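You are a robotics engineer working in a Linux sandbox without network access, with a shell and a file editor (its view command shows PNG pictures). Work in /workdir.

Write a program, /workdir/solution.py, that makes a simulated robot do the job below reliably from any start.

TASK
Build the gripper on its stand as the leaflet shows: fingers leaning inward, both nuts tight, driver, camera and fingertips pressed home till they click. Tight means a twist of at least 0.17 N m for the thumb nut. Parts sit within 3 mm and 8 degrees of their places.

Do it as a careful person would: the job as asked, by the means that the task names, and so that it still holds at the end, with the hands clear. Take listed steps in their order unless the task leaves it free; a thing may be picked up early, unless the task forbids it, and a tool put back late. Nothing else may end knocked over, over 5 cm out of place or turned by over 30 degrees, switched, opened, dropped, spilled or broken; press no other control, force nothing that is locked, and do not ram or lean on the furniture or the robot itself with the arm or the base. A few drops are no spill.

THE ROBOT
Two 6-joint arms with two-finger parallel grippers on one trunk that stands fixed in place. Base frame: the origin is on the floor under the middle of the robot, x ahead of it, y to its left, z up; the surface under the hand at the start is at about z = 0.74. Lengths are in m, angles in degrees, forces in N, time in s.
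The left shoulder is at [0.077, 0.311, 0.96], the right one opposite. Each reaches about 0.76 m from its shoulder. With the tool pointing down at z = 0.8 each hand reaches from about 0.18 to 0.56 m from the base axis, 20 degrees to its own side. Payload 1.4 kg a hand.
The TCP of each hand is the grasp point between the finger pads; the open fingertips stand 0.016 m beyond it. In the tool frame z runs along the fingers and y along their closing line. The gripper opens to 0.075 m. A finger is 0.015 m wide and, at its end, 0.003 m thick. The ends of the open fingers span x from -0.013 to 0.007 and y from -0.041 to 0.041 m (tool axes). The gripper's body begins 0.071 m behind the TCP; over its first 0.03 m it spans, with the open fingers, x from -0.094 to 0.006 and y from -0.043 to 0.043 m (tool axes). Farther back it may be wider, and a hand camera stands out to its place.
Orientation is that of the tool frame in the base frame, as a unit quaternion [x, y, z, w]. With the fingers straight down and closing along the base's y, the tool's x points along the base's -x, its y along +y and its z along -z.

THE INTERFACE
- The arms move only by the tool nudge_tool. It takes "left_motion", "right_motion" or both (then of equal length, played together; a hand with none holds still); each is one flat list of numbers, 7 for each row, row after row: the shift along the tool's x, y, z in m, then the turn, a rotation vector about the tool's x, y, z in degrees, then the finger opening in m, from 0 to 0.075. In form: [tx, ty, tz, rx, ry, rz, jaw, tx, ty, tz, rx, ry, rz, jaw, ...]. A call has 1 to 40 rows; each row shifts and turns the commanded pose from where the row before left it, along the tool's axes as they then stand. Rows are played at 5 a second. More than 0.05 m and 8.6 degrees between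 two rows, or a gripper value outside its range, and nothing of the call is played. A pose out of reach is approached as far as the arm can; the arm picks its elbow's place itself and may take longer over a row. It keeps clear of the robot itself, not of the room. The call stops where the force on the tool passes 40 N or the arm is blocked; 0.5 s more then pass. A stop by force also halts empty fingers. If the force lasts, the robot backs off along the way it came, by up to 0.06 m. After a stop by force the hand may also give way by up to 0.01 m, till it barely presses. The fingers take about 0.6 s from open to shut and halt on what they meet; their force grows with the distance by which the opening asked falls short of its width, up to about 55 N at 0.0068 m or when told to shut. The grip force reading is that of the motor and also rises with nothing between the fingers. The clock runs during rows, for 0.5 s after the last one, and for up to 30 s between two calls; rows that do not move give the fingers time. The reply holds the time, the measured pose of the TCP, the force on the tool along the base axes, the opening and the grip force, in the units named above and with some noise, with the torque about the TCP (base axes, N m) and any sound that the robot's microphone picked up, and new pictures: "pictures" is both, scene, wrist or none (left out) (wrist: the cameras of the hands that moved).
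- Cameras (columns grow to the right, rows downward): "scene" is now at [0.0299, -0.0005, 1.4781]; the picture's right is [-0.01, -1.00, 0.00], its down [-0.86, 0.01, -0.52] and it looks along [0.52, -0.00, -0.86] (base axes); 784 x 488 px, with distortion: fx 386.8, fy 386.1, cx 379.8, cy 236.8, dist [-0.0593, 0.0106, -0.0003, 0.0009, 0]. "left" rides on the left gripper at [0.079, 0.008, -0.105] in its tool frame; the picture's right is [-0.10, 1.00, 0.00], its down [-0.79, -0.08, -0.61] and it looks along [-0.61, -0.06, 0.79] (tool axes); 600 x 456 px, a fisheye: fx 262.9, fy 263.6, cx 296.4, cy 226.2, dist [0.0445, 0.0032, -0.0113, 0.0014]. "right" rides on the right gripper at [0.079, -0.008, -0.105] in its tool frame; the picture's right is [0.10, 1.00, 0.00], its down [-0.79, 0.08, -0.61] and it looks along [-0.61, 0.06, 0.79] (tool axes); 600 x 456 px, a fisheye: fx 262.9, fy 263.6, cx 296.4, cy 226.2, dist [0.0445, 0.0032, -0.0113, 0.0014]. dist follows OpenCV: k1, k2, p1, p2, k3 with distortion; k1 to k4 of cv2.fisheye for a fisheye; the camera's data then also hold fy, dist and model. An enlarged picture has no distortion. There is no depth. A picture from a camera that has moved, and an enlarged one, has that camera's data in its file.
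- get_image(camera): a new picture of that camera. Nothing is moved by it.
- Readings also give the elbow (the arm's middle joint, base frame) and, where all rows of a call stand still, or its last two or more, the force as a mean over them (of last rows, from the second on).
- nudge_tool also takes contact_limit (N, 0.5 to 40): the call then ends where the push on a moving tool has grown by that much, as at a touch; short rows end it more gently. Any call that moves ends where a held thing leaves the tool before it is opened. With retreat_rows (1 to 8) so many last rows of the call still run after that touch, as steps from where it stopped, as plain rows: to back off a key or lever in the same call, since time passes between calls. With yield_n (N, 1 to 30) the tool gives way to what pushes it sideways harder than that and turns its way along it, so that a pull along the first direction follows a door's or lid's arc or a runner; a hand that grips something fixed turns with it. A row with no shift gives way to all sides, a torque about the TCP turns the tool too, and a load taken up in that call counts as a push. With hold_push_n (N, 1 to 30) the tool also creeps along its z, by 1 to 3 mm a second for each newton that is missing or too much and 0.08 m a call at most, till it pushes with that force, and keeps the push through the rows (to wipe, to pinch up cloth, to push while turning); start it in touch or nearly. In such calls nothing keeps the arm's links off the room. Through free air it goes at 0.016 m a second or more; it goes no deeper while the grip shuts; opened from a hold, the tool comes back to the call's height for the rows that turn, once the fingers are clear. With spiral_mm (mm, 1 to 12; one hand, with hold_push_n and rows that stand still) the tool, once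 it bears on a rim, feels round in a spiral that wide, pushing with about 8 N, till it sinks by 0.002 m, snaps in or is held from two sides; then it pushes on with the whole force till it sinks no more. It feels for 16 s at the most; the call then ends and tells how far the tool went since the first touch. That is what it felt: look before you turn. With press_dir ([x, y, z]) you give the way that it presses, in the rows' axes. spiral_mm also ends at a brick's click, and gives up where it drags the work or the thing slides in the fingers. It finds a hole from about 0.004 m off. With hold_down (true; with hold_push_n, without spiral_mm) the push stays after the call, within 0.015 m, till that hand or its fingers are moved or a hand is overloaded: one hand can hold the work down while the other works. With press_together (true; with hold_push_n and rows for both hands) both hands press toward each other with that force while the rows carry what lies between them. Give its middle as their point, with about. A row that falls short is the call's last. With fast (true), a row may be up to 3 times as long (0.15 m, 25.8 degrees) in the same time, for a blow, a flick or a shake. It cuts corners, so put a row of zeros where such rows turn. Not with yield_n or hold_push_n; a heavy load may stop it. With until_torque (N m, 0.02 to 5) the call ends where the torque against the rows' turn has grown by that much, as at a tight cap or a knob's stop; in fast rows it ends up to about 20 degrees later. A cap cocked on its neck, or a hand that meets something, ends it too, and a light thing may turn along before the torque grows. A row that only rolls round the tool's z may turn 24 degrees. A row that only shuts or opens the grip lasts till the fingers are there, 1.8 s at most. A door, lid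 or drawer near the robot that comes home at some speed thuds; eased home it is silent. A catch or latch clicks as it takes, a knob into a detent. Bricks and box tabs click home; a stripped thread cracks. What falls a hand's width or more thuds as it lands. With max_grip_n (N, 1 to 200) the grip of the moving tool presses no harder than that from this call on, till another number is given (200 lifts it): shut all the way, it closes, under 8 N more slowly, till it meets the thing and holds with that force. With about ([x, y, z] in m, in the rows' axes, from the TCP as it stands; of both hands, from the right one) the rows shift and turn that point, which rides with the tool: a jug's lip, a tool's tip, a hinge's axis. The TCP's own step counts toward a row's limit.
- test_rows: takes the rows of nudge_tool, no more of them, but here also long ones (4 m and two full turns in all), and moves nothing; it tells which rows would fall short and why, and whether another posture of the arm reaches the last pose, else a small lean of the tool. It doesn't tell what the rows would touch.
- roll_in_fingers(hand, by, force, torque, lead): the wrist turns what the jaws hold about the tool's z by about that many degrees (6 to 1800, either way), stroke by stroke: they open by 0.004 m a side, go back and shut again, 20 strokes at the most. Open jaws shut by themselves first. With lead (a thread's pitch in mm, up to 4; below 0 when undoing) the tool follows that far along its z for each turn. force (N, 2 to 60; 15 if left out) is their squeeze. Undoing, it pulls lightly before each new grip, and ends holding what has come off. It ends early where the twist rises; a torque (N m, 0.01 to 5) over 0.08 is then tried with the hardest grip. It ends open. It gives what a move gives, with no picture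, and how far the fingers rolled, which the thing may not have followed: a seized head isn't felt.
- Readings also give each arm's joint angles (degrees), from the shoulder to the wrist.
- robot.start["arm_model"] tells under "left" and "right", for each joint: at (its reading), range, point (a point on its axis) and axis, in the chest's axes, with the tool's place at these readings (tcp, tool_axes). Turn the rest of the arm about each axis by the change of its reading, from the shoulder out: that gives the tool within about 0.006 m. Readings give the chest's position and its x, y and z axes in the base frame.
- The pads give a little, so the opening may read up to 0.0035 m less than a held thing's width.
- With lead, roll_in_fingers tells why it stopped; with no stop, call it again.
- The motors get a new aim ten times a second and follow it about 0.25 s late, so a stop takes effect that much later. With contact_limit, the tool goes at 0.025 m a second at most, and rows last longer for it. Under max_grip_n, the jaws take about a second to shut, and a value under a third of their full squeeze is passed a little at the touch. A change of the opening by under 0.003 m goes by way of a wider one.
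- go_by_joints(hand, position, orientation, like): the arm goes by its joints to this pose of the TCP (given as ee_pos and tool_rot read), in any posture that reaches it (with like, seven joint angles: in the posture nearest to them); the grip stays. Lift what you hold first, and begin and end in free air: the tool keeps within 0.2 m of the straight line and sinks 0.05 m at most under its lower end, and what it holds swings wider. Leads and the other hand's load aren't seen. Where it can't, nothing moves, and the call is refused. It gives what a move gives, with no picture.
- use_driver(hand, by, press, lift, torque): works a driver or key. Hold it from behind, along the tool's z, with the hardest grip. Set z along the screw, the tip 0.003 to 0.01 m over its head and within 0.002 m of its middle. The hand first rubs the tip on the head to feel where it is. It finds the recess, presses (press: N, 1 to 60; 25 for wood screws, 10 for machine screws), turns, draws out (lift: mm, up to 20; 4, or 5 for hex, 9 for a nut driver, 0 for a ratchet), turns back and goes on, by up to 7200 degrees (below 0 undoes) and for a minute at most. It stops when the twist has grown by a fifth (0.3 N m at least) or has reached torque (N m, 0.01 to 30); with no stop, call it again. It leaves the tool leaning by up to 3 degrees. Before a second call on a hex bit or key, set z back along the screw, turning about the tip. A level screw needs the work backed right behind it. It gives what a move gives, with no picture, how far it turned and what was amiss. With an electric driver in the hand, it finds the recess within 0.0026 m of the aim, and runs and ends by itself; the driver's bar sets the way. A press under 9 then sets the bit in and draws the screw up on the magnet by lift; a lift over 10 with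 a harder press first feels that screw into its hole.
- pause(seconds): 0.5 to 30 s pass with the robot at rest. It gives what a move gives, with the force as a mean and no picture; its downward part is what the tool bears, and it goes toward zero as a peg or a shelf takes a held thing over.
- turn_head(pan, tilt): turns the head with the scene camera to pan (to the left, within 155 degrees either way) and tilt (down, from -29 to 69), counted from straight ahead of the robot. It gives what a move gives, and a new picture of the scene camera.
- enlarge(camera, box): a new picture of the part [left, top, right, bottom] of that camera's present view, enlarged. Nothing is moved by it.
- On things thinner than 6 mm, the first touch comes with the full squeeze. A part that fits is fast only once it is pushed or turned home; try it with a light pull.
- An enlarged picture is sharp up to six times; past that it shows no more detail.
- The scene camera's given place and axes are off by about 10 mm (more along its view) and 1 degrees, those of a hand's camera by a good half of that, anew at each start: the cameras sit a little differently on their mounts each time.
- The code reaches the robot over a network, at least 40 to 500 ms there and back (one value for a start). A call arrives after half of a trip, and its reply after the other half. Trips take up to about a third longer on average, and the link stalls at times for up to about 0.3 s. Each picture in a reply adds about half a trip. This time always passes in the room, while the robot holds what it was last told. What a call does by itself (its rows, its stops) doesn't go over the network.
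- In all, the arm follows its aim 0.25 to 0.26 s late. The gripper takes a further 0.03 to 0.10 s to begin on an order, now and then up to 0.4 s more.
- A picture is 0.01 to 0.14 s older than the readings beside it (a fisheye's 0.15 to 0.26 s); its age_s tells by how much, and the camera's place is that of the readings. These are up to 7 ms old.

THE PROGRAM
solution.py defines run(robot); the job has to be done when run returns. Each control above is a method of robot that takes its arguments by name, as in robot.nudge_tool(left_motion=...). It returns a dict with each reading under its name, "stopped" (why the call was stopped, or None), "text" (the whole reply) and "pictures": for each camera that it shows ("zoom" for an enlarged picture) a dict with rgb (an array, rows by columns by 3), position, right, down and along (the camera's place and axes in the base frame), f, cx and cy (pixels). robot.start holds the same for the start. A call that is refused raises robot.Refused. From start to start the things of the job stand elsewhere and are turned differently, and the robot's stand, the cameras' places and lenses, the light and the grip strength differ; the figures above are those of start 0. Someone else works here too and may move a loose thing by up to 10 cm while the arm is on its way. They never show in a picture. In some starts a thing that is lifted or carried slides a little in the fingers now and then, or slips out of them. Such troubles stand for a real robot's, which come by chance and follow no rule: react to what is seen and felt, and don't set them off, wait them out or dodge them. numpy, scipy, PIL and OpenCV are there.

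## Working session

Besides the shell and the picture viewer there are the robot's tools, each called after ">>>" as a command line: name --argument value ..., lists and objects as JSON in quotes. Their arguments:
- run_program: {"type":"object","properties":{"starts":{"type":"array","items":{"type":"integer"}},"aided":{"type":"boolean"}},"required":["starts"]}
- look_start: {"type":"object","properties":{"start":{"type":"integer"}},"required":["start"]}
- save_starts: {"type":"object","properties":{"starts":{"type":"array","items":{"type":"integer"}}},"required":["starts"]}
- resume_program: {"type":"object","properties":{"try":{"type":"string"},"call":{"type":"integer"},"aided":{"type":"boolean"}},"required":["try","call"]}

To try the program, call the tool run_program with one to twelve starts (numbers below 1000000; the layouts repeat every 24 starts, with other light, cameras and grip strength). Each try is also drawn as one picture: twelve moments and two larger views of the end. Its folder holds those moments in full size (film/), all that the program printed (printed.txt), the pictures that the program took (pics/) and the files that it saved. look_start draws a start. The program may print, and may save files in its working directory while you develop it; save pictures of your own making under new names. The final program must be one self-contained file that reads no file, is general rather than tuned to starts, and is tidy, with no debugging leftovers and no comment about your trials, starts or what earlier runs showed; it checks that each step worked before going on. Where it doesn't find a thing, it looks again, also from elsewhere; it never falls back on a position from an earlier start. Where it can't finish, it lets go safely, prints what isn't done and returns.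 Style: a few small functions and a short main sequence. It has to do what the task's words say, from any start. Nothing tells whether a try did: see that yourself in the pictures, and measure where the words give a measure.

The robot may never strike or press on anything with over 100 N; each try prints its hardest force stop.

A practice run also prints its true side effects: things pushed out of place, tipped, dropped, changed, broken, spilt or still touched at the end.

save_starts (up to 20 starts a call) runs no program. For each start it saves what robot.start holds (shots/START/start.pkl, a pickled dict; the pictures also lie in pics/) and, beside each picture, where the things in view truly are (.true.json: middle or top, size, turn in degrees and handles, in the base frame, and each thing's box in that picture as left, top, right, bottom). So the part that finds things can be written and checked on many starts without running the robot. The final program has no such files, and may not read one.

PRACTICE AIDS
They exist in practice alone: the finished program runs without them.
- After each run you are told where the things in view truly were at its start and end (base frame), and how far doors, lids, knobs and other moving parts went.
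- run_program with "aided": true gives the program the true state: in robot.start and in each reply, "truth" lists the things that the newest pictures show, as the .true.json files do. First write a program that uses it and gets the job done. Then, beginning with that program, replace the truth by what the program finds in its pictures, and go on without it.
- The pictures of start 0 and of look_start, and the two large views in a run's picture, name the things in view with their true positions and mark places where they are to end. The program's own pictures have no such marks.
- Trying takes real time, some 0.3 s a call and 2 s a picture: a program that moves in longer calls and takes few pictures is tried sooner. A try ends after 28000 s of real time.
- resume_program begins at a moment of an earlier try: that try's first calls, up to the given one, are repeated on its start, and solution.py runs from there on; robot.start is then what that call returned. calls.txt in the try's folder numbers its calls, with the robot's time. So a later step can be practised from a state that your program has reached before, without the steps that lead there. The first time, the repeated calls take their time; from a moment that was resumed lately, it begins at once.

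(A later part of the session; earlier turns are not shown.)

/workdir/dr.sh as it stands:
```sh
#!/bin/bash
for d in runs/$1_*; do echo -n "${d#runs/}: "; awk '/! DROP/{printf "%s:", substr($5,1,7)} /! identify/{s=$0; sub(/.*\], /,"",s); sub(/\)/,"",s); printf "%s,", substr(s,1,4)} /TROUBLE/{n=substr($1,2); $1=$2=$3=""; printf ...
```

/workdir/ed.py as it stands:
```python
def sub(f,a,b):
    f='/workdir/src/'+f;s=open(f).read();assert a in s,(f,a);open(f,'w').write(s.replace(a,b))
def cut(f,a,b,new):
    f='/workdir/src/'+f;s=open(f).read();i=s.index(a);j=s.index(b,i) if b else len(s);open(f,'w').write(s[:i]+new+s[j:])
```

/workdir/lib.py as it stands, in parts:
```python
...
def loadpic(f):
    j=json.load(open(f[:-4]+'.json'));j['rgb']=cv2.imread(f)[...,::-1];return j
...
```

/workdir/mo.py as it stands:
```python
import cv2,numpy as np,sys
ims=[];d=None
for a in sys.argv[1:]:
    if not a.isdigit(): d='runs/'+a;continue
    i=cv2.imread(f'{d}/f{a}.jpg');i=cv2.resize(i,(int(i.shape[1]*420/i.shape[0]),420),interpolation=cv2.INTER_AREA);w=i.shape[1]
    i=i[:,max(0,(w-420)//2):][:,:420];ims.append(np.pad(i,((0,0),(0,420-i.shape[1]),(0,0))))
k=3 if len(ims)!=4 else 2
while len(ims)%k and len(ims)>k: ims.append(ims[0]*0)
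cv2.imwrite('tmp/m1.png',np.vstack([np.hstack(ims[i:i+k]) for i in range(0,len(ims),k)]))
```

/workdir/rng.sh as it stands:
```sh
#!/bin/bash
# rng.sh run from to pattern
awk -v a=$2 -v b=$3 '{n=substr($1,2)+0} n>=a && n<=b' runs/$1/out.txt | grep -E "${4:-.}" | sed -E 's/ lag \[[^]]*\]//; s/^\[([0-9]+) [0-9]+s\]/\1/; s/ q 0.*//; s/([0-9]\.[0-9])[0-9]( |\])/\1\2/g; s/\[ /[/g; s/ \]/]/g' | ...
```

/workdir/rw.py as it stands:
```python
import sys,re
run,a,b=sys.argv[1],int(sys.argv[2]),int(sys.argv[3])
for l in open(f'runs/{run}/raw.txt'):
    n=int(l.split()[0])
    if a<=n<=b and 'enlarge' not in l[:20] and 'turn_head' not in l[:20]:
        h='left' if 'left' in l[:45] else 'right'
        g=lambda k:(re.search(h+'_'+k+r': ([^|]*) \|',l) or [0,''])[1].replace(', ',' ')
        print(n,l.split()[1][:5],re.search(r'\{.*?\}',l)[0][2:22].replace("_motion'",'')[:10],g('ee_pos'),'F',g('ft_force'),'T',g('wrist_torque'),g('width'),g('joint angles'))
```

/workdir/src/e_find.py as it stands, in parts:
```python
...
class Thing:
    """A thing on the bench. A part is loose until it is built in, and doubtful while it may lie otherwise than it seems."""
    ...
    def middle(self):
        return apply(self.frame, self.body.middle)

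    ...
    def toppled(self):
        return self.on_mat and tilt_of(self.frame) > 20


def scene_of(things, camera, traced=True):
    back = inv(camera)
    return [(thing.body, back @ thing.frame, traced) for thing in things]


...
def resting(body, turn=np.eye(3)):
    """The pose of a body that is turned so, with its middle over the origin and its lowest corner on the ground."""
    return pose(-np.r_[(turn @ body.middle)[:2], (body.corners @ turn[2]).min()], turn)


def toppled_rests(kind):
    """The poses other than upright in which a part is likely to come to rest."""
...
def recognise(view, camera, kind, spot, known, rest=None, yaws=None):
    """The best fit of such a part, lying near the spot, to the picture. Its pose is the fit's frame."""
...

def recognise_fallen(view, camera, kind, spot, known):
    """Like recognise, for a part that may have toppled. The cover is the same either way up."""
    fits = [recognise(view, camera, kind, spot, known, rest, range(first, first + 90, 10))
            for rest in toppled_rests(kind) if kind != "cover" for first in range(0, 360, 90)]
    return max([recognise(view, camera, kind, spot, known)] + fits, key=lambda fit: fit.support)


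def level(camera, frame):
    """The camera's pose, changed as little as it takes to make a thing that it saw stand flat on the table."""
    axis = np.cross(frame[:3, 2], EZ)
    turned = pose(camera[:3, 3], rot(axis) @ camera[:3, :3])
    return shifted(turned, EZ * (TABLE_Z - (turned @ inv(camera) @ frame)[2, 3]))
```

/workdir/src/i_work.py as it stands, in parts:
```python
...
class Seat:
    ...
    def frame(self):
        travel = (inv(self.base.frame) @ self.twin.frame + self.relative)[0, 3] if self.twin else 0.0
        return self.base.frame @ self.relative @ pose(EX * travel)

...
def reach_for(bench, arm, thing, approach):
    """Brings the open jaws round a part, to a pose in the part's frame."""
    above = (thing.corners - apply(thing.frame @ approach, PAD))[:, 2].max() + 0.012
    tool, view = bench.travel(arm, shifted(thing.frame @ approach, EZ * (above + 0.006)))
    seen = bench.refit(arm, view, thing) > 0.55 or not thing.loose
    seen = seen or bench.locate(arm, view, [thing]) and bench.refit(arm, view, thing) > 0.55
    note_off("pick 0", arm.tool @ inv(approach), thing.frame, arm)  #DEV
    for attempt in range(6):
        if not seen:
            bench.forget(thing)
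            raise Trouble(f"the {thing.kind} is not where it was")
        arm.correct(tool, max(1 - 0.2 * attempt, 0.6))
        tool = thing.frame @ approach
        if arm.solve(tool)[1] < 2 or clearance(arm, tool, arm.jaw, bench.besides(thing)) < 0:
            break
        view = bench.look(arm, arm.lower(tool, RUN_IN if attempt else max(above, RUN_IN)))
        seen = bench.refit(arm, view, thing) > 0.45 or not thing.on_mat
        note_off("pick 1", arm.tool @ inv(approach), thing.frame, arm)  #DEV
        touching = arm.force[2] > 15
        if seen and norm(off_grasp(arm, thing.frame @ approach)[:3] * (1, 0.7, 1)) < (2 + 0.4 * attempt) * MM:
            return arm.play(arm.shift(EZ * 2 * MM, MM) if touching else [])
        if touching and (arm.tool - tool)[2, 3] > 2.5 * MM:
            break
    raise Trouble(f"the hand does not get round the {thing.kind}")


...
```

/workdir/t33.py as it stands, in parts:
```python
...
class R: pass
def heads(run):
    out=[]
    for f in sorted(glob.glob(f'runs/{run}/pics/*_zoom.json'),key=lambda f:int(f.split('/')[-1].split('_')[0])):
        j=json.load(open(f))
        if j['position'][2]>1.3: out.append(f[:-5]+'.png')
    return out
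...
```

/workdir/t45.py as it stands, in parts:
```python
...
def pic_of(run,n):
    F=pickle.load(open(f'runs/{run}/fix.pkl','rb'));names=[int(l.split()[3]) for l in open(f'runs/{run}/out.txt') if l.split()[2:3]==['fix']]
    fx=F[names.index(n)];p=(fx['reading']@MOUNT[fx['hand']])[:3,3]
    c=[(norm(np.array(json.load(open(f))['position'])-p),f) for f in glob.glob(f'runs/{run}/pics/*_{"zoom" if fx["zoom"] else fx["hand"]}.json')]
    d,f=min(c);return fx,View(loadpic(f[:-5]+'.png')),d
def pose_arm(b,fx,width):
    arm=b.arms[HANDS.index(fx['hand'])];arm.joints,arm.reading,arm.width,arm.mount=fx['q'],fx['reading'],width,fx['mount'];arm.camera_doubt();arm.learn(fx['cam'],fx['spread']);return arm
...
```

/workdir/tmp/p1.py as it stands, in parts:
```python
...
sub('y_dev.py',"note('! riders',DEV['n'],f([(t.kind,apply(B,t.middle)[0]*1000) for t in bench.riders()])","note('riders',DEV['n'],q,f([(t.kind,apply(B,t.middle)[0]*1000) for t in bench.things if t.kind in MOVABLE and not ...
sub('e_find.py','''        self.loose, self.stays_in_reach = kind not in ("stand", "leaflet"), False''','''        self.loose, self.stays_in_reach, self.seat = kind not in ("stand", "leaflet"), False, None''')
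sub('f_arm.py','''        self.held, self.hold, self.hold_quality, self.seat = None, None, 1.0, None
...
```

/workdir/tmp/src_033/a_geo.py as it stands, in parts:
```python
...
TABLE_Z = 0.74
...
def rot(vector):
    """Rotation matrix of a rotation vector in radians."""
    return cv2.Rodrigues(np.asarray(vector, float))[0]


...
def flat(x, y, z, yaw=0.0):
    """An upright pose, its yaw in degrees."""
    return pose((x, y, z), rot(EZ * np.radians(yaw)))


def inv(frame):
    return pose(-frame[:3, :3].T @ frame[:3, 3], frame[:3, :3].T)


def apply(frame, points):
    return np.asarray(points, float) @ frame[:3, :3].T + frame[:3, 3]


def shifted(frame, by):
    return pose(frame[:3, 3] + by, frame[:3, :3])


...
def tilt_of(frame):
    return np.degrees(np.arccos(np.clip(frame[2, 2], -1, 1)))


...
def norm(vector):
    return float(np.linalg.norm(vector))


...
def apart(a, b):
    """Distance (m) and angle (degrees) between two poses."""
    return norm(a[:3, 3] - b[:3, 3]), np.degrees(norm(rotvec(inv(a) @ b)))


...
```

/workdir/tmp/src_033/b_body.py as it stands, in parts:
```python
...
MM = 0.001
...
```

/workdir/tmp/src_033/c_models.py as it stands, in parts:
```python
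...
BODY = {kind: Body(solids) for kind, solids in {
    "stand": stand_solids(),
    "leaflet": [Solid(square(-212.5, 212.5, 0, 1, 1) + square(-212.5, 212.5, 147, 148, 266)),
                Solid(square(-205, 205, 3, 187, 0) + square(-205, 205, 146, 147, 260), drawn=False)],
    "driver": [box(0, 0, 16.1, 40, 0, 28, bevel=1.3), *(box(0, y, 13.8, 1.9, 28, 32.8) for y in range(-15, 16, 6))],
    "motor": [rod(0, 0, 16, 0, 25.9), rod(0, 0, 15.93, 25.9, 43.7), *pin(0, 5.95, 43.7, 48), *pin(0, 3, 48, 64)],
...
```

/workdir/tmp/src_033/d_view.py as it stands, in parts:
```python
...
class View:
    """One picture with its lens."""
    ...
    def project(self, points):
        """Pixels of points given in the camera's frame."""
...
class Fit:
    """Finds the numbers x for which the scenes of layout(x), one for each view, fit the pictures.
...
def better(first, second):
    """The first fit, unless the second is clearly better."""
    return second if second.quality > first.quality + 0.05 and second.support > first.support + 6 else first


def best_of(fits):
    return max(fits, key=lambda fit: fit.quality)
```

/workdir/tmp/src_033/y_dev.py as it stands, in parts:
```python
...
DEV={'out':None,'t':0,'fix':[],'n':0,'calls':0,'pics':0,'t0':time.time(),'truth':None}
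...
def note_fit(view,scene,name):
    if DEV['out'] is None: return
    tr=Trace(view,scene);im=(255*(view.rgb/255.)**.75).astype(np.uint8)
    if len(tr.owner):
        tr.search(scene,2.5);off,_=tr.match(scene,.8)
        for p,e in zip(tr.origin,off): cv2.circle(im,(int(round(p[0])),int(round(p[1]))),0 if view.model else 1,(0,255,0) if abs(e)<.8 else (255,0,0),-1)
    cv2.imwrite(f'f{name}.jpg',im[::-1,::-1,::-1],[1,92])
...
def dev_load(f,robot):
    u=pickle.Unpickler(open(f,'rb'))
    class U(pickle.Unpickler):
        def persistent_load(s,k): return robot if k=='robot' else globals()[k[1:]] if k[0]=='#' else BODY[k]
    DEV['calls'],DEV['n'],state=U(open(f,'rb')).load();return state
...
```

>>> run_program --starts '[115,118,119,120,121]' --aided true

```text
start 115: the program ran to its end; ended at 877 s after 292 calls; force stops 0; side effects: gr nut1 on the floor; picture: runs/036_start115/film.png
truly, at the start (base frame, m): gear motor middle [0.468, -0.275, 0.772], turned -162.0 degrees; guide channel middle [0.441, 0.099, 0.748], turned -90.0 degrees; pinion middle [0.554, 0.174, 0.751], turned -115.0 degrees; slotted cover middle [0.337, -0.17, 0.744], turned 123.0 degrees; toothed slider middle [0.337, 0.004, 0.757], turned 154.0 degrees; gripper finger middle [0.625, -0.264, 0.774], turned -25.0 degrees; toothed slider middle [0.336, 0.119, 0.757], turned -169.0 degrees; gripper finger middle [0.512, -0.413, 0.774], turned -26.0 degrees; motor driver middle [0.586, -0.206, 0.756], turned 69.0 degrees; thumb nut middle [0.525, -0.281, 0.747], turned 126.0 degrees; rubber fingertip middle [0.577, 0.049, 0.753], turned 54.0 degrees; thumb nut middle [0.446, -0.444, 0.747], turned 82.0 degrees; rubber fingertip middle [0.413, -0.294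, 0.753], turned -156.0 degrees; palm camera middle [0.46, 0.283, 0.754], turned -111.0 degrees
truly, at the end (base frame, m): gear motor middle [0.541, -0.258, 0.772], turned -157.0 degrees; guide channel middle [0.441, 0.099, 0.748], turned -90.0 degrees; pinion middle [0.681, -0.063, 0.749], turned 55.0 degrees; slotted cover middle [0.338, -0.17, 0.744], turned 122.0 degrees; toothed slider middle [0.337, 0.004, 0.757], turned 154.0 degrees; gripper finger middle [0.626, -0.26, 0.774], turned -23.0 degrees; toothed slider middle [0.456, 0.33, 0.757], turned -143.0 degrees; gripper finger middle [0.462, -0.237, 0.774], turned -74.0 degrees; motor driver middle [0.697, -0.311, 0.756], turned 13.0 degrees; thumb nut middle [0.525, -0.281, 0.747], turned 126.0 degrees; rubber fingertip middle [0.617, -0.024, 0.747], turned 4.0 degrees; rubber fingertip middle [0.344, -0.16, 0.755], turned -153.0 degrees; palm camera middle [0.3, -0.441, 0.754], turned -43.0 degrees

start 118: the program ran to its end; ended at 957 s after 298 calls; force stops 0; side effects: none; picture: runs/036_start118/film.png
truly, at the start (base frame, m): gear motor middle [0.365, -0.12, 0.772], turned 166.0 degrees; guide channel middle [0.397, 0.36, 0.748], turned 6.0 degrees; pinion middle [0.561, 0.122, 0.751], turned -134.0 degrees; slotted cover middle [0.471, -0.422, 0.744], turned -88.0 degrees; toothed slider middle [0.609, 0.06, 0.757], turned -171.0 degrees; gripper finger middle [0.592, -0.011, 0.774], turned 174.0 degrees; toothed slider middle [0.435, 0.117, 0.757], turned -105.0 degrees; gripper finger middle [0.548, -0.208, 0.774], turned -103.0 degrees; motor driver middle [0.461, -0.188, 0.756], turned -56.0 degrees; thumb nut middle [0.267, 0.063, 0.747], turned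 -116.0 degrees; rubber fingertip middle [0.354, -0.403, 0.753], turned 28.0 degrees; thumb nut middle [0.653, -0.029, 0.747], turned 19.0 degrees; rubber fingertip middle [0.287, -0.174, 0.753], turned 154.0 degrees; palm camera middle [0.629, 0.121, 0.754], turned 175.0 degrees
truly, at the end (base frame, m): gear motor middle [0.47, -0.084, 0.782], turned 139.0 degrees; guide channel middle [0.397, 0.36, 0.748], turned 6.0 degrees; pinion middle [0.373, -0.325, 0.751], turned -130.0 degrees; slotted cover middle [0.536, -0.525, 0.744], turned -100.0 degrees; toothed slider middle [0.602, 0.061, 0.757], turned -165.0 degrees; gripper finger middle [0.592, -0.011, 0.774], turned 174.0 degrees; toothed slider middle [0.522, 0.144, 0.757], turned -101.0 degrees; gripper finger middle [0.295, -0.251, 0.774], turned -175.0 degrees; motor driver middle [0.339, 0.036, 0.756], turned 129.0 degrees; thumb nut middle [0.322, 0.135, 0.747], turned -126.0 degrees; rubber fingertip middle [0.414, -0.529, 0.753], turned -37.0 degrees; thumb nut middle [0.653, -0.029, 0.747], turned 19.0 degrees; rubber fingertip middle [0.287, -0.174, 0.753], turned 154.0 degrees; palm camera middle [0.494, -0.287, 0.754], turned 155.0 degrees

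start 119: the program ran to its end; ended at 1068 s after 308 calls; force stops 0; side effects: none; picture: runs/036_start119/film.png
truly, at the start (base frame, m): gear motor middle [0.281, 0.066, 0.772], turned -90.0 degrees; guide channel middle [0.413, 0.311, 0.748], turned -135.0 degrees; pinion middle [0.57, 0.209, 0.751], turned 30.0 degrees; slotted cover middle [0.378, -0.295, 0.744], turned -95.0 degrees; toothed slider middle [0.575, 0.011, 0.757], turned 167.0 degrees; gripper finger middle [0.472, -0.142, 0.774], turned 155.0 degrees; toothed slider middle [0.283, 0.467, 0.757], turned 33.0 degrees; gripper finger middle [0.546, -0.098, 0.774], turned 14.0 degrees; motor driver middle [0.461, 0.174, 0.756], turned 172.0 degrees; thumb nut middle [0.259, -0.051, 0.747], turned -81.0 degrees; rubber fingertip middle [0.554, -0.198, 0.753], turned 41.0 degrees; thumb nut middle [0.505, 0.006, 0.747], turned -146.0 degrees; rubber fingertip middle [0.53, -0.405, 0.753], turned -161.0 degrees; palm camera middle [0.271, 0.145, 0.754], turned -129.0 degrees
truly, at the end (base frame, m): guide channel middle [0.413, 0.311, 0.748], turned -135.0 degrees; pinion middle [0.83, 0.326, 0.751], turned 53.0 degrees; slotted cover middle [0.438, -0.406, 0.744], turned -119.0 degrees; toothed slider middle [0.574, 0.012, 0.757], turned 167.0 degrees; gripper finger middle [0.276, 0.16, 0.774], turned -163.0 degrees; toothed slider middle [0.372, 0.438, 0.757], turned 30.0 degrees; gripper finger middle [0.655, 0.033, 0.752], turned -24.0 degrees; motor driver middle [0.274, -0.358, 0.756], turned -86.0 degrees; thumb nut middle [0.312, 0.484, 0.747], turned 146.0 degrees; rubber fingertip middle [0.554, -0.198, 0.753], turned 41.0 degrees; thumb nut middle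 [0.505, 0.006, 0.747], turned -146.0 degrees; rubber fingertip middle [0.861, -0.455, 0.747], turned 84.0 degrees; palm camera middle [0.31, 0.402, 0.754], turned -15.0 degrees

start 120: the program ran to its end; ended at 1125 s after 331 calls; force stops 0; side effects: none; picture: runs/036_start120/film.png
truly, at the start (base frame, m): gear motor middle [0.664, 0.273, 0.772], turned 158.0 degrees; guide channel middle [0.423, 0.511, 0.748], turned -128.0 degrees; pinion middle [0.714, 0.276, 0.751], turned 86.0 degrees; slotted cover middle [0.408, -0.27, 0.744], turned -122.0 degrees; toothed slider middle [0.416, -0.042, 0.757], turned -105.0 degrees; gripper finger middle [0.626, 0.002, 0.774], turned -11.0 degrees; toothed slider middle [0.414, 0.276, 0.757], turned -69.0 degrees; gripper finger middle [0.548, -0.194, 0.774], turned 81.0 degrees; motor driver middle [0.778, 0.337, 0.756], turned -62.0 degrees; thumb nut middle [0.305, -0.227, 0.747], turned -98.0 degrees; rubber fingertip middle [0.325, -0.055, 0.753], turned -108.0 degrees; thumb nut middle [0.354, 0.17, 0.747], turned 103.0 degrees; rubber fingertip middle [0.474, -0.152, 0.753], turned -136.0 degrees; palm camera middle [0.613, 0.176, 0.754], turned 26.0 degrees
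truly, at the end (base frame, m): gear motor middle [0.779, 0.262, 0.772], turned 157.0 degrees; guide channel middle [0.423, 0.511, 0.748], turned -128.0 degrees; pinion middle [0.838, 0.323, 0.751], turned 137.0 degrees; slotted cover middle [0.442, -0.246, 0.744], turned -112.0 degrees; toothed slider middle [0.345, -0.004, 0.757], turned 43.0 degrees; gripper finger middle [0.626, 0.002, 0.774], turned -11.0 degrees; toothed slider middle [0.436, 0.136, 0.763], turned 55.0 degrees; gripper finger middle [0.339, 0.161, 0.774], turned -135.0 degrees; motor driver middle [0.947, 0.227, 0.748], turned -137.0 degrees; thumb nut middle [0.305, -0.227, 0.747], turned -98.0 degrees; rubber fingertip middle [0.506, -0.441, 0.753], turned -3.0 degrees; thumb nut middle [0.587, 0.179, 0.747], turned 124.0 degrees; rubber fingertip middle [0.463, -0.358, 0.753], turned 169.0 degrees; palm camera middle [0.639, 0.175, 0.754], turned 29.0 degrees

start 121: the program ran to its end; ended at 1732 s after 632 calls; force stops 1, the hardest at 45 N; side effects: none; picture: runs/036_start121/film.png
truly, at the start (base frame, m): gear motor middle [0.283, -0.109, 0.772], turned 78.0 degrees; guide channel middle [0.357, 0.363, 0.748], turned -84.0 degrees; pinion middle [0.463, 0.332, 0.751], turned 49.0 degrees; slotted cover middle [0.412, -0.34, 0.744], turned 61.0 degrees; toothed slider middle [0.682, 0.269, 0.757], turned 48.0 degrees; gripper finger middle [0.686, -0.333, 0.774], turned -10.0 degrees; toothed slider middle [0.515, 0.388, 0.757], turned 180.0 degrees; gripper finger middle [0.357, -0.224, 0.774], turned -143.0 degrees; motor driver middle [0.455, 0.182, 0.756], turned -111.0 degrees; thumb nut middle [0.612, -0.337, 0.747], turned -82.0 degrees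; rubber fingertip middle [0.454, 0.126, 0.753], turned 155.0 degrees; thumb nut middle [0.35, -0.149, 0.747], turned 140.0 degrees; rubber fingertip middle [0.442, -0.224, 0.753], turned -178.0 degrees; palm camera middle [0.399, 0.174, 0.754], turned 80.0 degrees; leaflet middle [0.67, -0.065, 0.873], turned -91.0 degrees
truly, at the end (base frame, m): gear motor middle [0.283, -0.109, 0.772], turned 78.0 degrees; guide channel middle [0.389, 0.41, 0.748], turned -92.0 degrees; pinion middle [0.334, 0.203, 0.751], turned -95.0 degrees; slotted cover middle [0.376, -0.424, 0.744], turned 61.0 degrees; toothed slider middle [0.682, 0.269, 0.757], turned 48.0 degrees; gripper finger middle [0.686, -0.333, 0.774], turned -10.0 degrees; toothed slider middle [0.83, 0.477, 0.749], turned -62.0 degrees; gripper finger middle [0.421, -0.156, 0.759], turned -142.0 degrees; motor driver middle [0.34, 0.077, 0.756], turned -120.0 degrees; thumb nut middle [0.612, -0.337, 0.747], turned -82.0 degrees; rubber fingertip middle [0.454, 0.126, 0.753], turned 155.0 degrees; rubber fingertip middle [0.442, -0.224, 0.753], turned -178.0 degrees; palm camera middle [0.399, 0.174, 0.754], turned 80.0 degrees
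```

```bash
cd /workdir; ./dr.sh 036 | sed -E 's/ is in sight and within re[a-z]*//g; s/the hand does not get round the/notround/g' | cut -c1-1300
```

```text
036_start115: motor:0,ok4 pinion:110,<48 no pinion><51 no pinion><52 no pinion><53 no pinion><54 no pinion><55 no pinion><56 no pinion><57 no pinion>FAIL13 fingert:<83 no fingertip><84 no fingertip><85 no fingertip><86 no fingertip><87 no fingertip><88 no fingertip><89 no fingertip><90 no fingertip>FAIL25 camera:90,90,<128 the arm fell short of its way>90,ok37 driver:0,ok4 nut:<176 no nut><177 no nut><178 no nut><179 no nut><180 no nut><181 no nut><182 no nut><183 no nut>FAIL27 finger:95,0,ok16 cover:0,ok4 finger:112,[247,<247 lost>82,0,ok34 slider:118,0,ok16 
036_start118: fingert:90,90,0,ok24 pinion:111,0,ok15 0,ok4 finger:95,0,ok16 ok1 cover:0,ok4 camera:90,90,0,ok30 fingert:90,0,ok19 motor:<236 no motor><237 no motor><238 no motor><239 no motor><240 no motor><241 no motor><242 no motor><243 no motor>FAIL33 driver:180,90,0,ok30 nut:0,ok4 
036_start119: driver:90,90,0,ok28 slider:0,ok4 pinion:ok2 nut:0,ok4 camera:90,0,ok18 nut:180,90,90,0,<170 lost>0,ok46 fingert:<187 no fingertip><188 no fingertip><189 no fingertip><190 no fingertip><191 no fingertip><192 no fingertip><193 no fingertip><194 no fingertip>FAIL9 cover:0,ok4 finger:95,95,0,ok28 motor:[276,<276 no motor><279 no motor><280 no motor><281 no motor><282 no motor><283 no motor><284 no motor><285 no motor>FAIL32 finger:95,<299 no finger><302 no finger><303 no finger><304 no finger><305 no finger><306 no finger><307 no finger><308 no finger>FAIL14 
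036_start120: driver:<34 no driver><35 no driver><36 no driver><37 no driver><38 no driver><39 no driver><40 no driver><41 no driver>FAIL9 cover:180,ok4 fingert:90,90,0,ok24 nut:0,ok4 0,ok4 finger:82,0,ok15 motor:0,ok5 slider:17,<174 missing>17,<193 missing>17,<212 missing>17,<231 missing>17,<250 missing>17,ok112 fingert:90,0,ok15 pinion:ok2 slider:118,0,ok16 
036_start121: finger:[54 ,<54 missing>[81 ,<81 missing>83,<110 missing>[137,<137 missing>[164,<164 missing><182 no finger><183 no finger><184 no finger>FAIL155 ok1 pinion:112,<217 missing>112,<223 missing>112,<234 the grip missed the pinion><239 notround pinion>0,ok53 channel:180,0,ok16 driver:0,90,90,0,ok30 nut:180,90,0,ok31 slider:0,<406 missing><440 missing><472 missing><504 missing><536 missing><568 missing><600 missing><632 missing>FAIL262 
```

```bash
cd /workdir && N=20 W=200 ./rng.sh 036_start115 118 136 "=====|TROUBLE|>>|identify|moved|pick|down|tight"; python rw.py 036_start115 126 129 | cut -c1-170; grep '^128 ' runs/036_start115/raw.txt | cut -c1-420; N=24 W=150 ./rng.sh 036_start121 210 240 "=====|TROUBLE|>>|identify|moved|pick|down|tight|hold|refit"
```

```text
118 pick 1 [1.4 1.2 1.0] [0.1 -0.1 -0.2] b 76 F [-2.4 -6.4 3.1]
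119 pick 1 [-1.1 0.1 0.2] [0.2 -0.1 -0.5] b 76 F [-1.6 -2.4 3.3]
121 ! down camera [300. -440.] 0
128 >> nudge_tool ["right hand out of reach, approached as far as the arm can: row 1 (row 1: the arm can't take that pose from this posture; short by 0.0 m and 3.0 degree"]
128 TROUBLE the arm fell short of its way
136 ! identify fingertip 0.8 [617.2 -28.5 747.5] [-1. 0. 0.] ([0.617, -0.024, 0.747], 90)
136 ===== driver True right 22 [0. 0. 26.] 40.0 2.9 skew 0.00
126 nudge right: 9,  [0.3069 -0.4357 0.7702] F [-2.7 0.7 8.0] T [0.23 0.01 -0.07] 0.043 [-4.7 53.1 0.0 102.0 56.9 122.3 -44.3]
127 nudge right: 9,  [0.3063 -0.4358 0.7699] F [0.4 1.3 6.9] T [0.25 0.06 -0.02] 0.043 [-4.9 52.8 0.0 102.2 56.6 121.9 -44.3]
128 nudge right: 10} [0.3059 -0.4358 0.771] F [0.3 -0.2 -0.6] T [-0.01 0.0 -0.03] 0.0731 [-4.8 52.7 0.0 102.3 56.7 122.2 -44.4]
129 nudge right: 10} [0.3128 -0.4348 0.8023] F [3.7 0.7 -2.7] T [-0.01 -0.07 0.04] 0.0731 [-4.5 48.4 0.0 101.1 62.1 122.2 -44.2]
128 nudge_tool {'right_motion': 10} time: 353.5 | left_ee_pos: [0.1147, 0.5521, 1.0048] | left_tool_rot: [-0.624, 0.779, 0.038, 0.05] | left_ft_force: [0.0, 1.1, -0.7] | left_wrist_torque: [0.01, -0.04, -0.07] | left_width: 0.0731 | left_gripper_force: 0.0 | left_joint angles: [-77.8, 0.1, 0.0, 98.0, 74.6, 89.8, -0.4] | left_elbow: [0.0639, 0.3199, 1.224] | right_ee_pos: [0.3059, -0.4358, 0.771] | right_tool_rot: [-0
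217 refit pinion [3.9 -1.7 0.] 1.0 -0.2 0.3 -24.35
217 ! identify pinion 0.3 [615.7 449.6 749.4] [-0.7 0.5 -0.3] ([0.61, 0.44, 0.7], 112)
217 TROUBLE missing
223 refit pinion [0.1 0.0 -0.] 0.0 1.2 0.4 -4.95
223 ! identify pinion 0.4 [601.4 451.6 749.4] [-0.7 0.5 -0.3] ([0.61, 0.44, 0.7], 112)
223 TROUBLE missing
229 refit pinion [0.1 -0.2 0.] 16.3 -0.1 0.6 58.00
229 ! identify pinion 0.6 [598.6 449.3 749.4] [-0.5 0.7 -0.3] ([0.61, 0.44, 0.7], 112)
229 ===== pinion True left 66 [-1.2 1.6 17.7] 13.1 10.6 skew 0.00
230 refit pinion [1.2 -1.1 -0.] -0.9 0.7 0.6 41.15
230 pick 0 [1.2 0.8 33.8] [0.5 0.4 -2.7] b 65 F [-1.4 -1.5 3.4]
231 refit pinion [1.6 2.9 0.] 2.6 -0.4 0.6 42.85
231 pick 1 [-7.5 -1.0 2.2] [1.8 1.7 1.8] b 67 F [-3.5 -0.7 3.5]
232 refit pinion [-0.7 -0.7 0.] 0.0 -0.3 0.6 48.80
232 pick 1 [1.4 0.3 1.5] [-0.1 -0.6 0.5] b 68 F [0.4 -1.4 6.]
233 refit pinion [0.8 0.8 0.] 0.1 -0.0 0.6 39.35
233 hold [2.6 0.0 -0.6 -0.3 0.6 0.6] 8.10
234 TROUBLE the grip missed the pinion
237 ===== pinion True left 66 [-1.2 1.7 17.7] 13.1 12.8 skew 0.00
238 refit pinion [0.2 -0.3 -0.] 0.3 0.1 0.7 55.05
238 pick 0 [-4.4 5.6 30.7] [0.6 0.7 1.6] b 67 F [-2.5 -0.6 1.9]
239 refit pinion [0.2 1.9 0.] 9.5 -0.1 0.7 61.05
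239 pick 1 [2.2 -5.5 2.8] [7.9 5.1 0.1] b 67 F [-3.6 -0.6 3.7]
239 TROUBLE the hand does not get round the pinion
```

```bash
cd /workdir && N=34 W=130 ./rng.sh 036_start121 26 112 "TROUBLE|>>|identify|moved|search|gone"; N=3 ./rng.sh 036_start121 110 110 fix; N=3 ./rng.sh 036_start121 54 54 fix; N=3 ./rng.sh 036_start120 174 174 fix
```

```text
28 ! moved finger 95 to [421. -156.] tilt 83
31 search scene finger [429.4 -162.2 763.6] 0.4 95.04
32 search scene finger [841.0 -484.2 763.6] 0.3 95.04
34 search scene finger [429.4 -162.2 763.6] 0.4 95.04
35 search scene finger [841.0 -484.2 763.6] 0.4 112.44
37 search scene finger [428.9 -163.3 763.6] 0.4 95.04
39 search scene finger [429.1 -163.5 763.6] 0.4 95.04
40 search scene finger [840.7 -483.1 763.6] 0.4 112.44
44 search right finger [828.4 -420.9 763.6] 0.6 95.04
45 search right finger [851.6 -483.7 763.6] 0.5 95.04
48 search right finger [429.8 -171.2 763.6] 0.4 112.44
49 search right finger [841.3 -459.5 763.6] 0.5 112.44
50 search right finger [713.4 275.1 763.6] 0.6 95.04
54 ! identify finger 0.4 [733.4 261.3 751.7] [0. 1. -0.0] []
54 TROUBLE missing
58 search scene finger [429.4 -162.2 763.6] 0.4 95.04
59 search scene finger [841.0 -481.8 763.6] 0.4 112.44
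61 search scene finger [429.4 -162.2 763.6] 0.4 95.04
62 search scene finger [841.0 -484.2 763.6] 0.3 95.04
64 search scene finger [428.9 -163.3 763.6] 0.4 95.04
66 search scene finger [429.1 -163.5 763.6] 0.4 95.04
67 search scene finger [843.2 -483.1 763.6] 0.3 95.04
71 search right finger [828.3 -421.0 763.6] 0.5 95.04
72 search right finger [851.6 -483.8 763.6] 0.5 95.04
75 search right finger [429.7 -171.2 763.6] 0.4 112.44
76 search right finger [843.5 -461.8 763.6] 0.5 95.04
77 search right finger [711.0 272.7 763.6] 0.7 95.04
81 ! identify finger 0.3 [708.2 271.4 748.6] [-0.9 0. -0.3] []
81 TROUBLE missing
85 search scene finger [429.4 -162.2 763.6] 0.4 95.04
86 search scene finger [841.0 -481.8 763.6] 0.4 112.44
88 search scene finger [429.4 -162.2 763.6] 0.4 95.04
89 search scene finger [841.0 -484.2 763.6] 0.3 112.44
91 search scene finger [428.9 -163.3 763.6] 0.4 95.04
110 fix 23 right zoom 0.7 [0.6 -0.0 0.6] [0.0 -0.2 0.2]
54 fix 12 left zoom 0.1 [2.7 -2.6 0.4] [-0.0 -0.2 -0.2]
174 fix 74 left zoom 0.7 [-0.3 0.2 0.2] [0.0 0.0 0.0]
```

```bash
cd /workdir && cat > t47.py <<'EOF'
exec(open('t45.py').read().split("if __name__=='__main__':\n  run")[0])
run='036_start121';b,built=dev_load(sorted(glob.glob(f'runs/{run}/ck_finger_*'),key=lambda f:int(f[:-4].split('_')[-1]))[0],R());b.things=[t for t in b.things if t.kind!='finger' or t.middle[0]>.6]
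spot=np.array([.4294,-.1622,.7636])
for f in heads(run):
    v=View(loadpic(f));cam=v.told@b.head_error;p=v.project(apply(inv(cam),spot))
    if norm(p-(v.width/2,v.height/2))<25: break
print(f);ims=[]
DEV['out']=sys.stdout;os.chdir('tmp')
for rest in toppled_rests('finger'):
    fits=[recognise(v,cam,'finger',spot,scene_of(b.things,cam),rest,range(a,a+90,10)) for a in range(0,360,90)];print(round(tilt_of(rest)),apply(rest,BODY['finger'].middle)[2]*1000,[(round(x.quality,2),round(x.support)) for x in fits])
    x=max(fits,key=lambda x:x.support);note_fit(v,scene_of(b.things+[Thing('finger',x.frame)],cam),900+len(ims));ims.append(0)
EOF
python t47.py; cp runs/036_start121/f23.jpg tmp/f904.jpg; cp runs/036_start120/f74.jpg tmp/f905.jpg; python mo.py ../tmp 900 901 902 903 904 905
```

```text
runs/036_start121/pics/037_zoom.png
95 11.741148158755042 [(np.float64(0.29), -44), (np.float64(0.21), -60), (np.float64(0.46), 4), (np.float64(0.25), -51)]
112 8.614732274070105 [(np.float64(0.24), -53), (np.float64(0.34), -31), (np.float64(0.2), -65), (np.float64(0.36), -26)]
82 11.870454548242906 [(np.float64(0.27), -53), (np.float64(0.29), -45), (np.float64(0.23), -54), (np.float64(0.32), -48)]
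95 11.741148158755042 [(np.float64(0.23), -70), (np.float64(0.31), -41), (np.float64(0.31), -42), (np.float64(0.25), -53)]
```

View /workdir/tmp/m1.png

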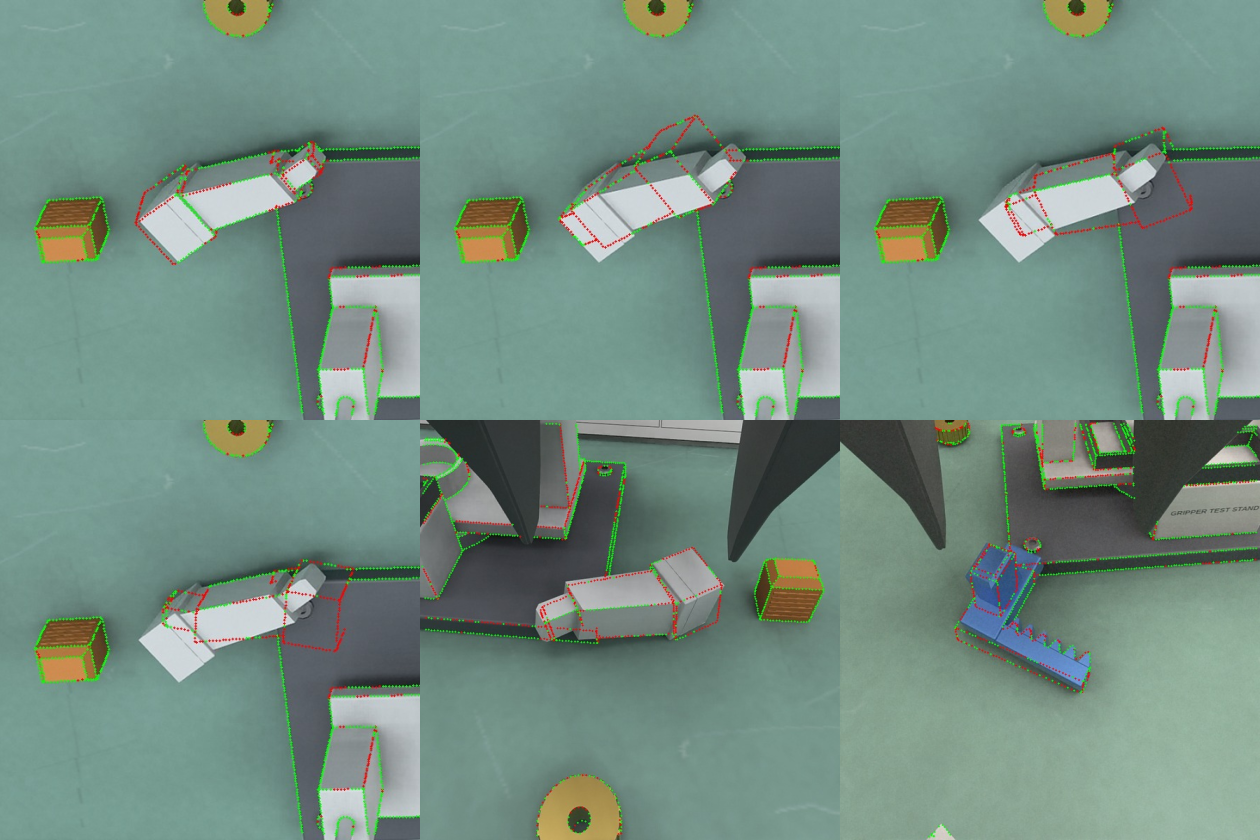

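```bash
cd /workdir && python - <<'EOF'
exec(open('ed.py').read())
cut('e_find.py','def recognise_fallen(','def level(','''def recognise_propped(view, camera, body, frame, known, tilt):
    """Fits a part that lies nearly in this pose, but is propped up on something with about that tilt."""
    def place(x):
        middle = apply(frame, body.middle)
        return shifted(resting(body, rot(x[2:]) @ frame[:3, :3]), (*(middle[:2] + x[:2]), TABLE_Z))

    hiding, scale = [(other, there, False) for other, there, _ in known], view.focal[0] * MM / apart(frame, camera)[0]
    fit = Fit([view], lambda x: [[(body, inv(camera) @ place(x), True)] + hiding], [0.01, 0.01, 0.25, 0.25, 0.25],
              max(5, 3 * scale), 5 * scale, (0, 0, *tilt, 0))
    fit.frame = place(fit.x)
    return fit


def recognise_fallen(view, camera, kind, spot, known):
    """Like recognise, for a part that may have toppled. The cover is the same either way up; the pinion rolls."""
    rests = [rest @ flat(0, 0, 0, spin) for rest in toppled_rests(kind) if kind != "cover"
             for spin in ((0, 12, 24) if kind == "pinion" else (0,))]
    fits = [recognise(view, camera, kind, spot, known, rest, range(first, first + 90, 10))
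            for rest in rests for first in range(0, 360, 90)]
    fits = sorted([recognise(view, camera, kind, spot, known)] + fits, key=lambda fit: -fit.support)
    if fits[0].quality > 0.7:
        return fits[0]
    return better(fits[0], best_of(recognise_propped(view, camera, BODY[kind], fit.frame, known, tilt)
                                   for fit in fits[:3] for tilt in ((0.2, 0), (0, 0.2), (-0.2, 0), (0, -0.2))))


''')
EOF
grep -n "def level" -B3 src/e_find.py | head; cat > t47.py <<'EOF'
exec(open('t45.py').read().split("if __name__=='__main__':\n  run")[0])
for run,kind,spot in (('036_start121','finger',(.4294,-.1622,.7636)),('036_start120','slider',None),('036_start121','pinion',None),('035_start115','pinion',None)):
  b,built=dev_load(sorted(glob.glob(f'runs/{run}/ck_{kind}_*'),key=lambda f:int(f[:-4].split('_')[-1]))[0],R());b.things=[t for t in b.things if t.kind!=kind]
  L=open(f'runs/{run}/out.txt').read().split('\n');i0=next(i for i,l in enumerate(L) if 'DROP '+kind in l)
  spot=np.array(spot or [float(x)/1000 for x in re.findall(r'\[([-\d. ]+)\]',next(l for l in L[i0:] if 'search scene '+kind in l))[0].split()])
  for f in heads(run):
    v=View(loadpic(f));cam=v.told@b.head_error;p=v.project(apply(inv(cam),spot))
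    if norm(p-(v.width/2,v.height/2))<25: break
  t0=time.time();x=recognise_fallen(v,cam,kind,spot,scene_of(b.things,cam));print(run,kind,'head',round(x.quality,2),round(tilt_of(x.frame)),round(time.time()-t0,1),end=' | ')
  for i,l in [(i,l) for i,l in enumerate(L) if '! identify '+kind in l][:4]:
    n=int(next(k for k in L[i::-1] if ' fix ' in k).split()[3]);s=np.array([float(x)/1000 for x in re.findall(r'\[([-\d. ]+)\]',l)[0].split()])
    fx,v,d=pic_of(run,n);arm=pose_arm(b,fx,.067);x=recognise_fallen(v,arm.camera,kind,s,b.hiding(arm,[]));print(l.split()[5],'->',round(x.quality,2),round(tilt_of(x.frame)),l[-5:],end=' | ')
  print()
EOF
python t47.py
```

```text
174-                                   for fit in fits[:3] for tilt in ((0.2, 0), (0, 0.2), (-0.2, 0), (0, -0.2))))
175-
176-
177:def level(camera, frame):
036_start121 finger head 0.57 83 4.4 | 0.48 -> 0.49 95 9] [] | 0.37 -> 0.42 82 8] [] | 0.42 -> 0.95 83 , 83) | 0.48 -> 0.53 120 9] [] | 
036_start120 slider head 0.8 17 5.8 | 0.47 -> 0.49 0 , 17) | 0.43 -> 0.43 142 , 17) | 0.46 -> 0.85 16 , 17) | 0.45 -> 0.44 0 , 17) | 
036_start121 pinion head 0.87 113 4.2 | 0.34 -> 0.5 118  112) | 0.43 -> 0.64 115  112) | 0.67 -> 0.89 113  112) | 0.81 -> 0.77 0 ], 0) | 
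035_start115 pinion head 0.82 113 5.9 | 0.43 -> 0.89 113  112) | 0.39 -> 0.88 113  112) | 0.46 -> 0.91 113  112) | 0.39 -> 0.89 113  112) | 
```

```bash
cd /workdir && cat mk.sh && wc -l src/*.py && ls runs | tail -5
```

```text
#!/bin/bash
cd /workdir
if [ "$1" = final ]; then cat $(ls src/[a-z]_*.py | grep -v y_dev) | grep -v '#DEV$' > solution.py; else cat src/[a-z]_*.py > solution.py; fi
python -c "import ast;ast.parse(open('solution.py').read())"; wc -l solution.py
   128 src/a_geo.py
   127 src/b_body.py
    96 src/c_models.py
   236 src/d_view.py
   181 src/e_find.py
   207 src/f_arm.py
   195 src/g_plan.py
   374 src/h_bench.py
   461 src/i_work.py
    84 src/y_dev.py
   174 src/z_main.py
  2263 total
036_start115
036_start118
036_start119
036_start120
036_start121
```

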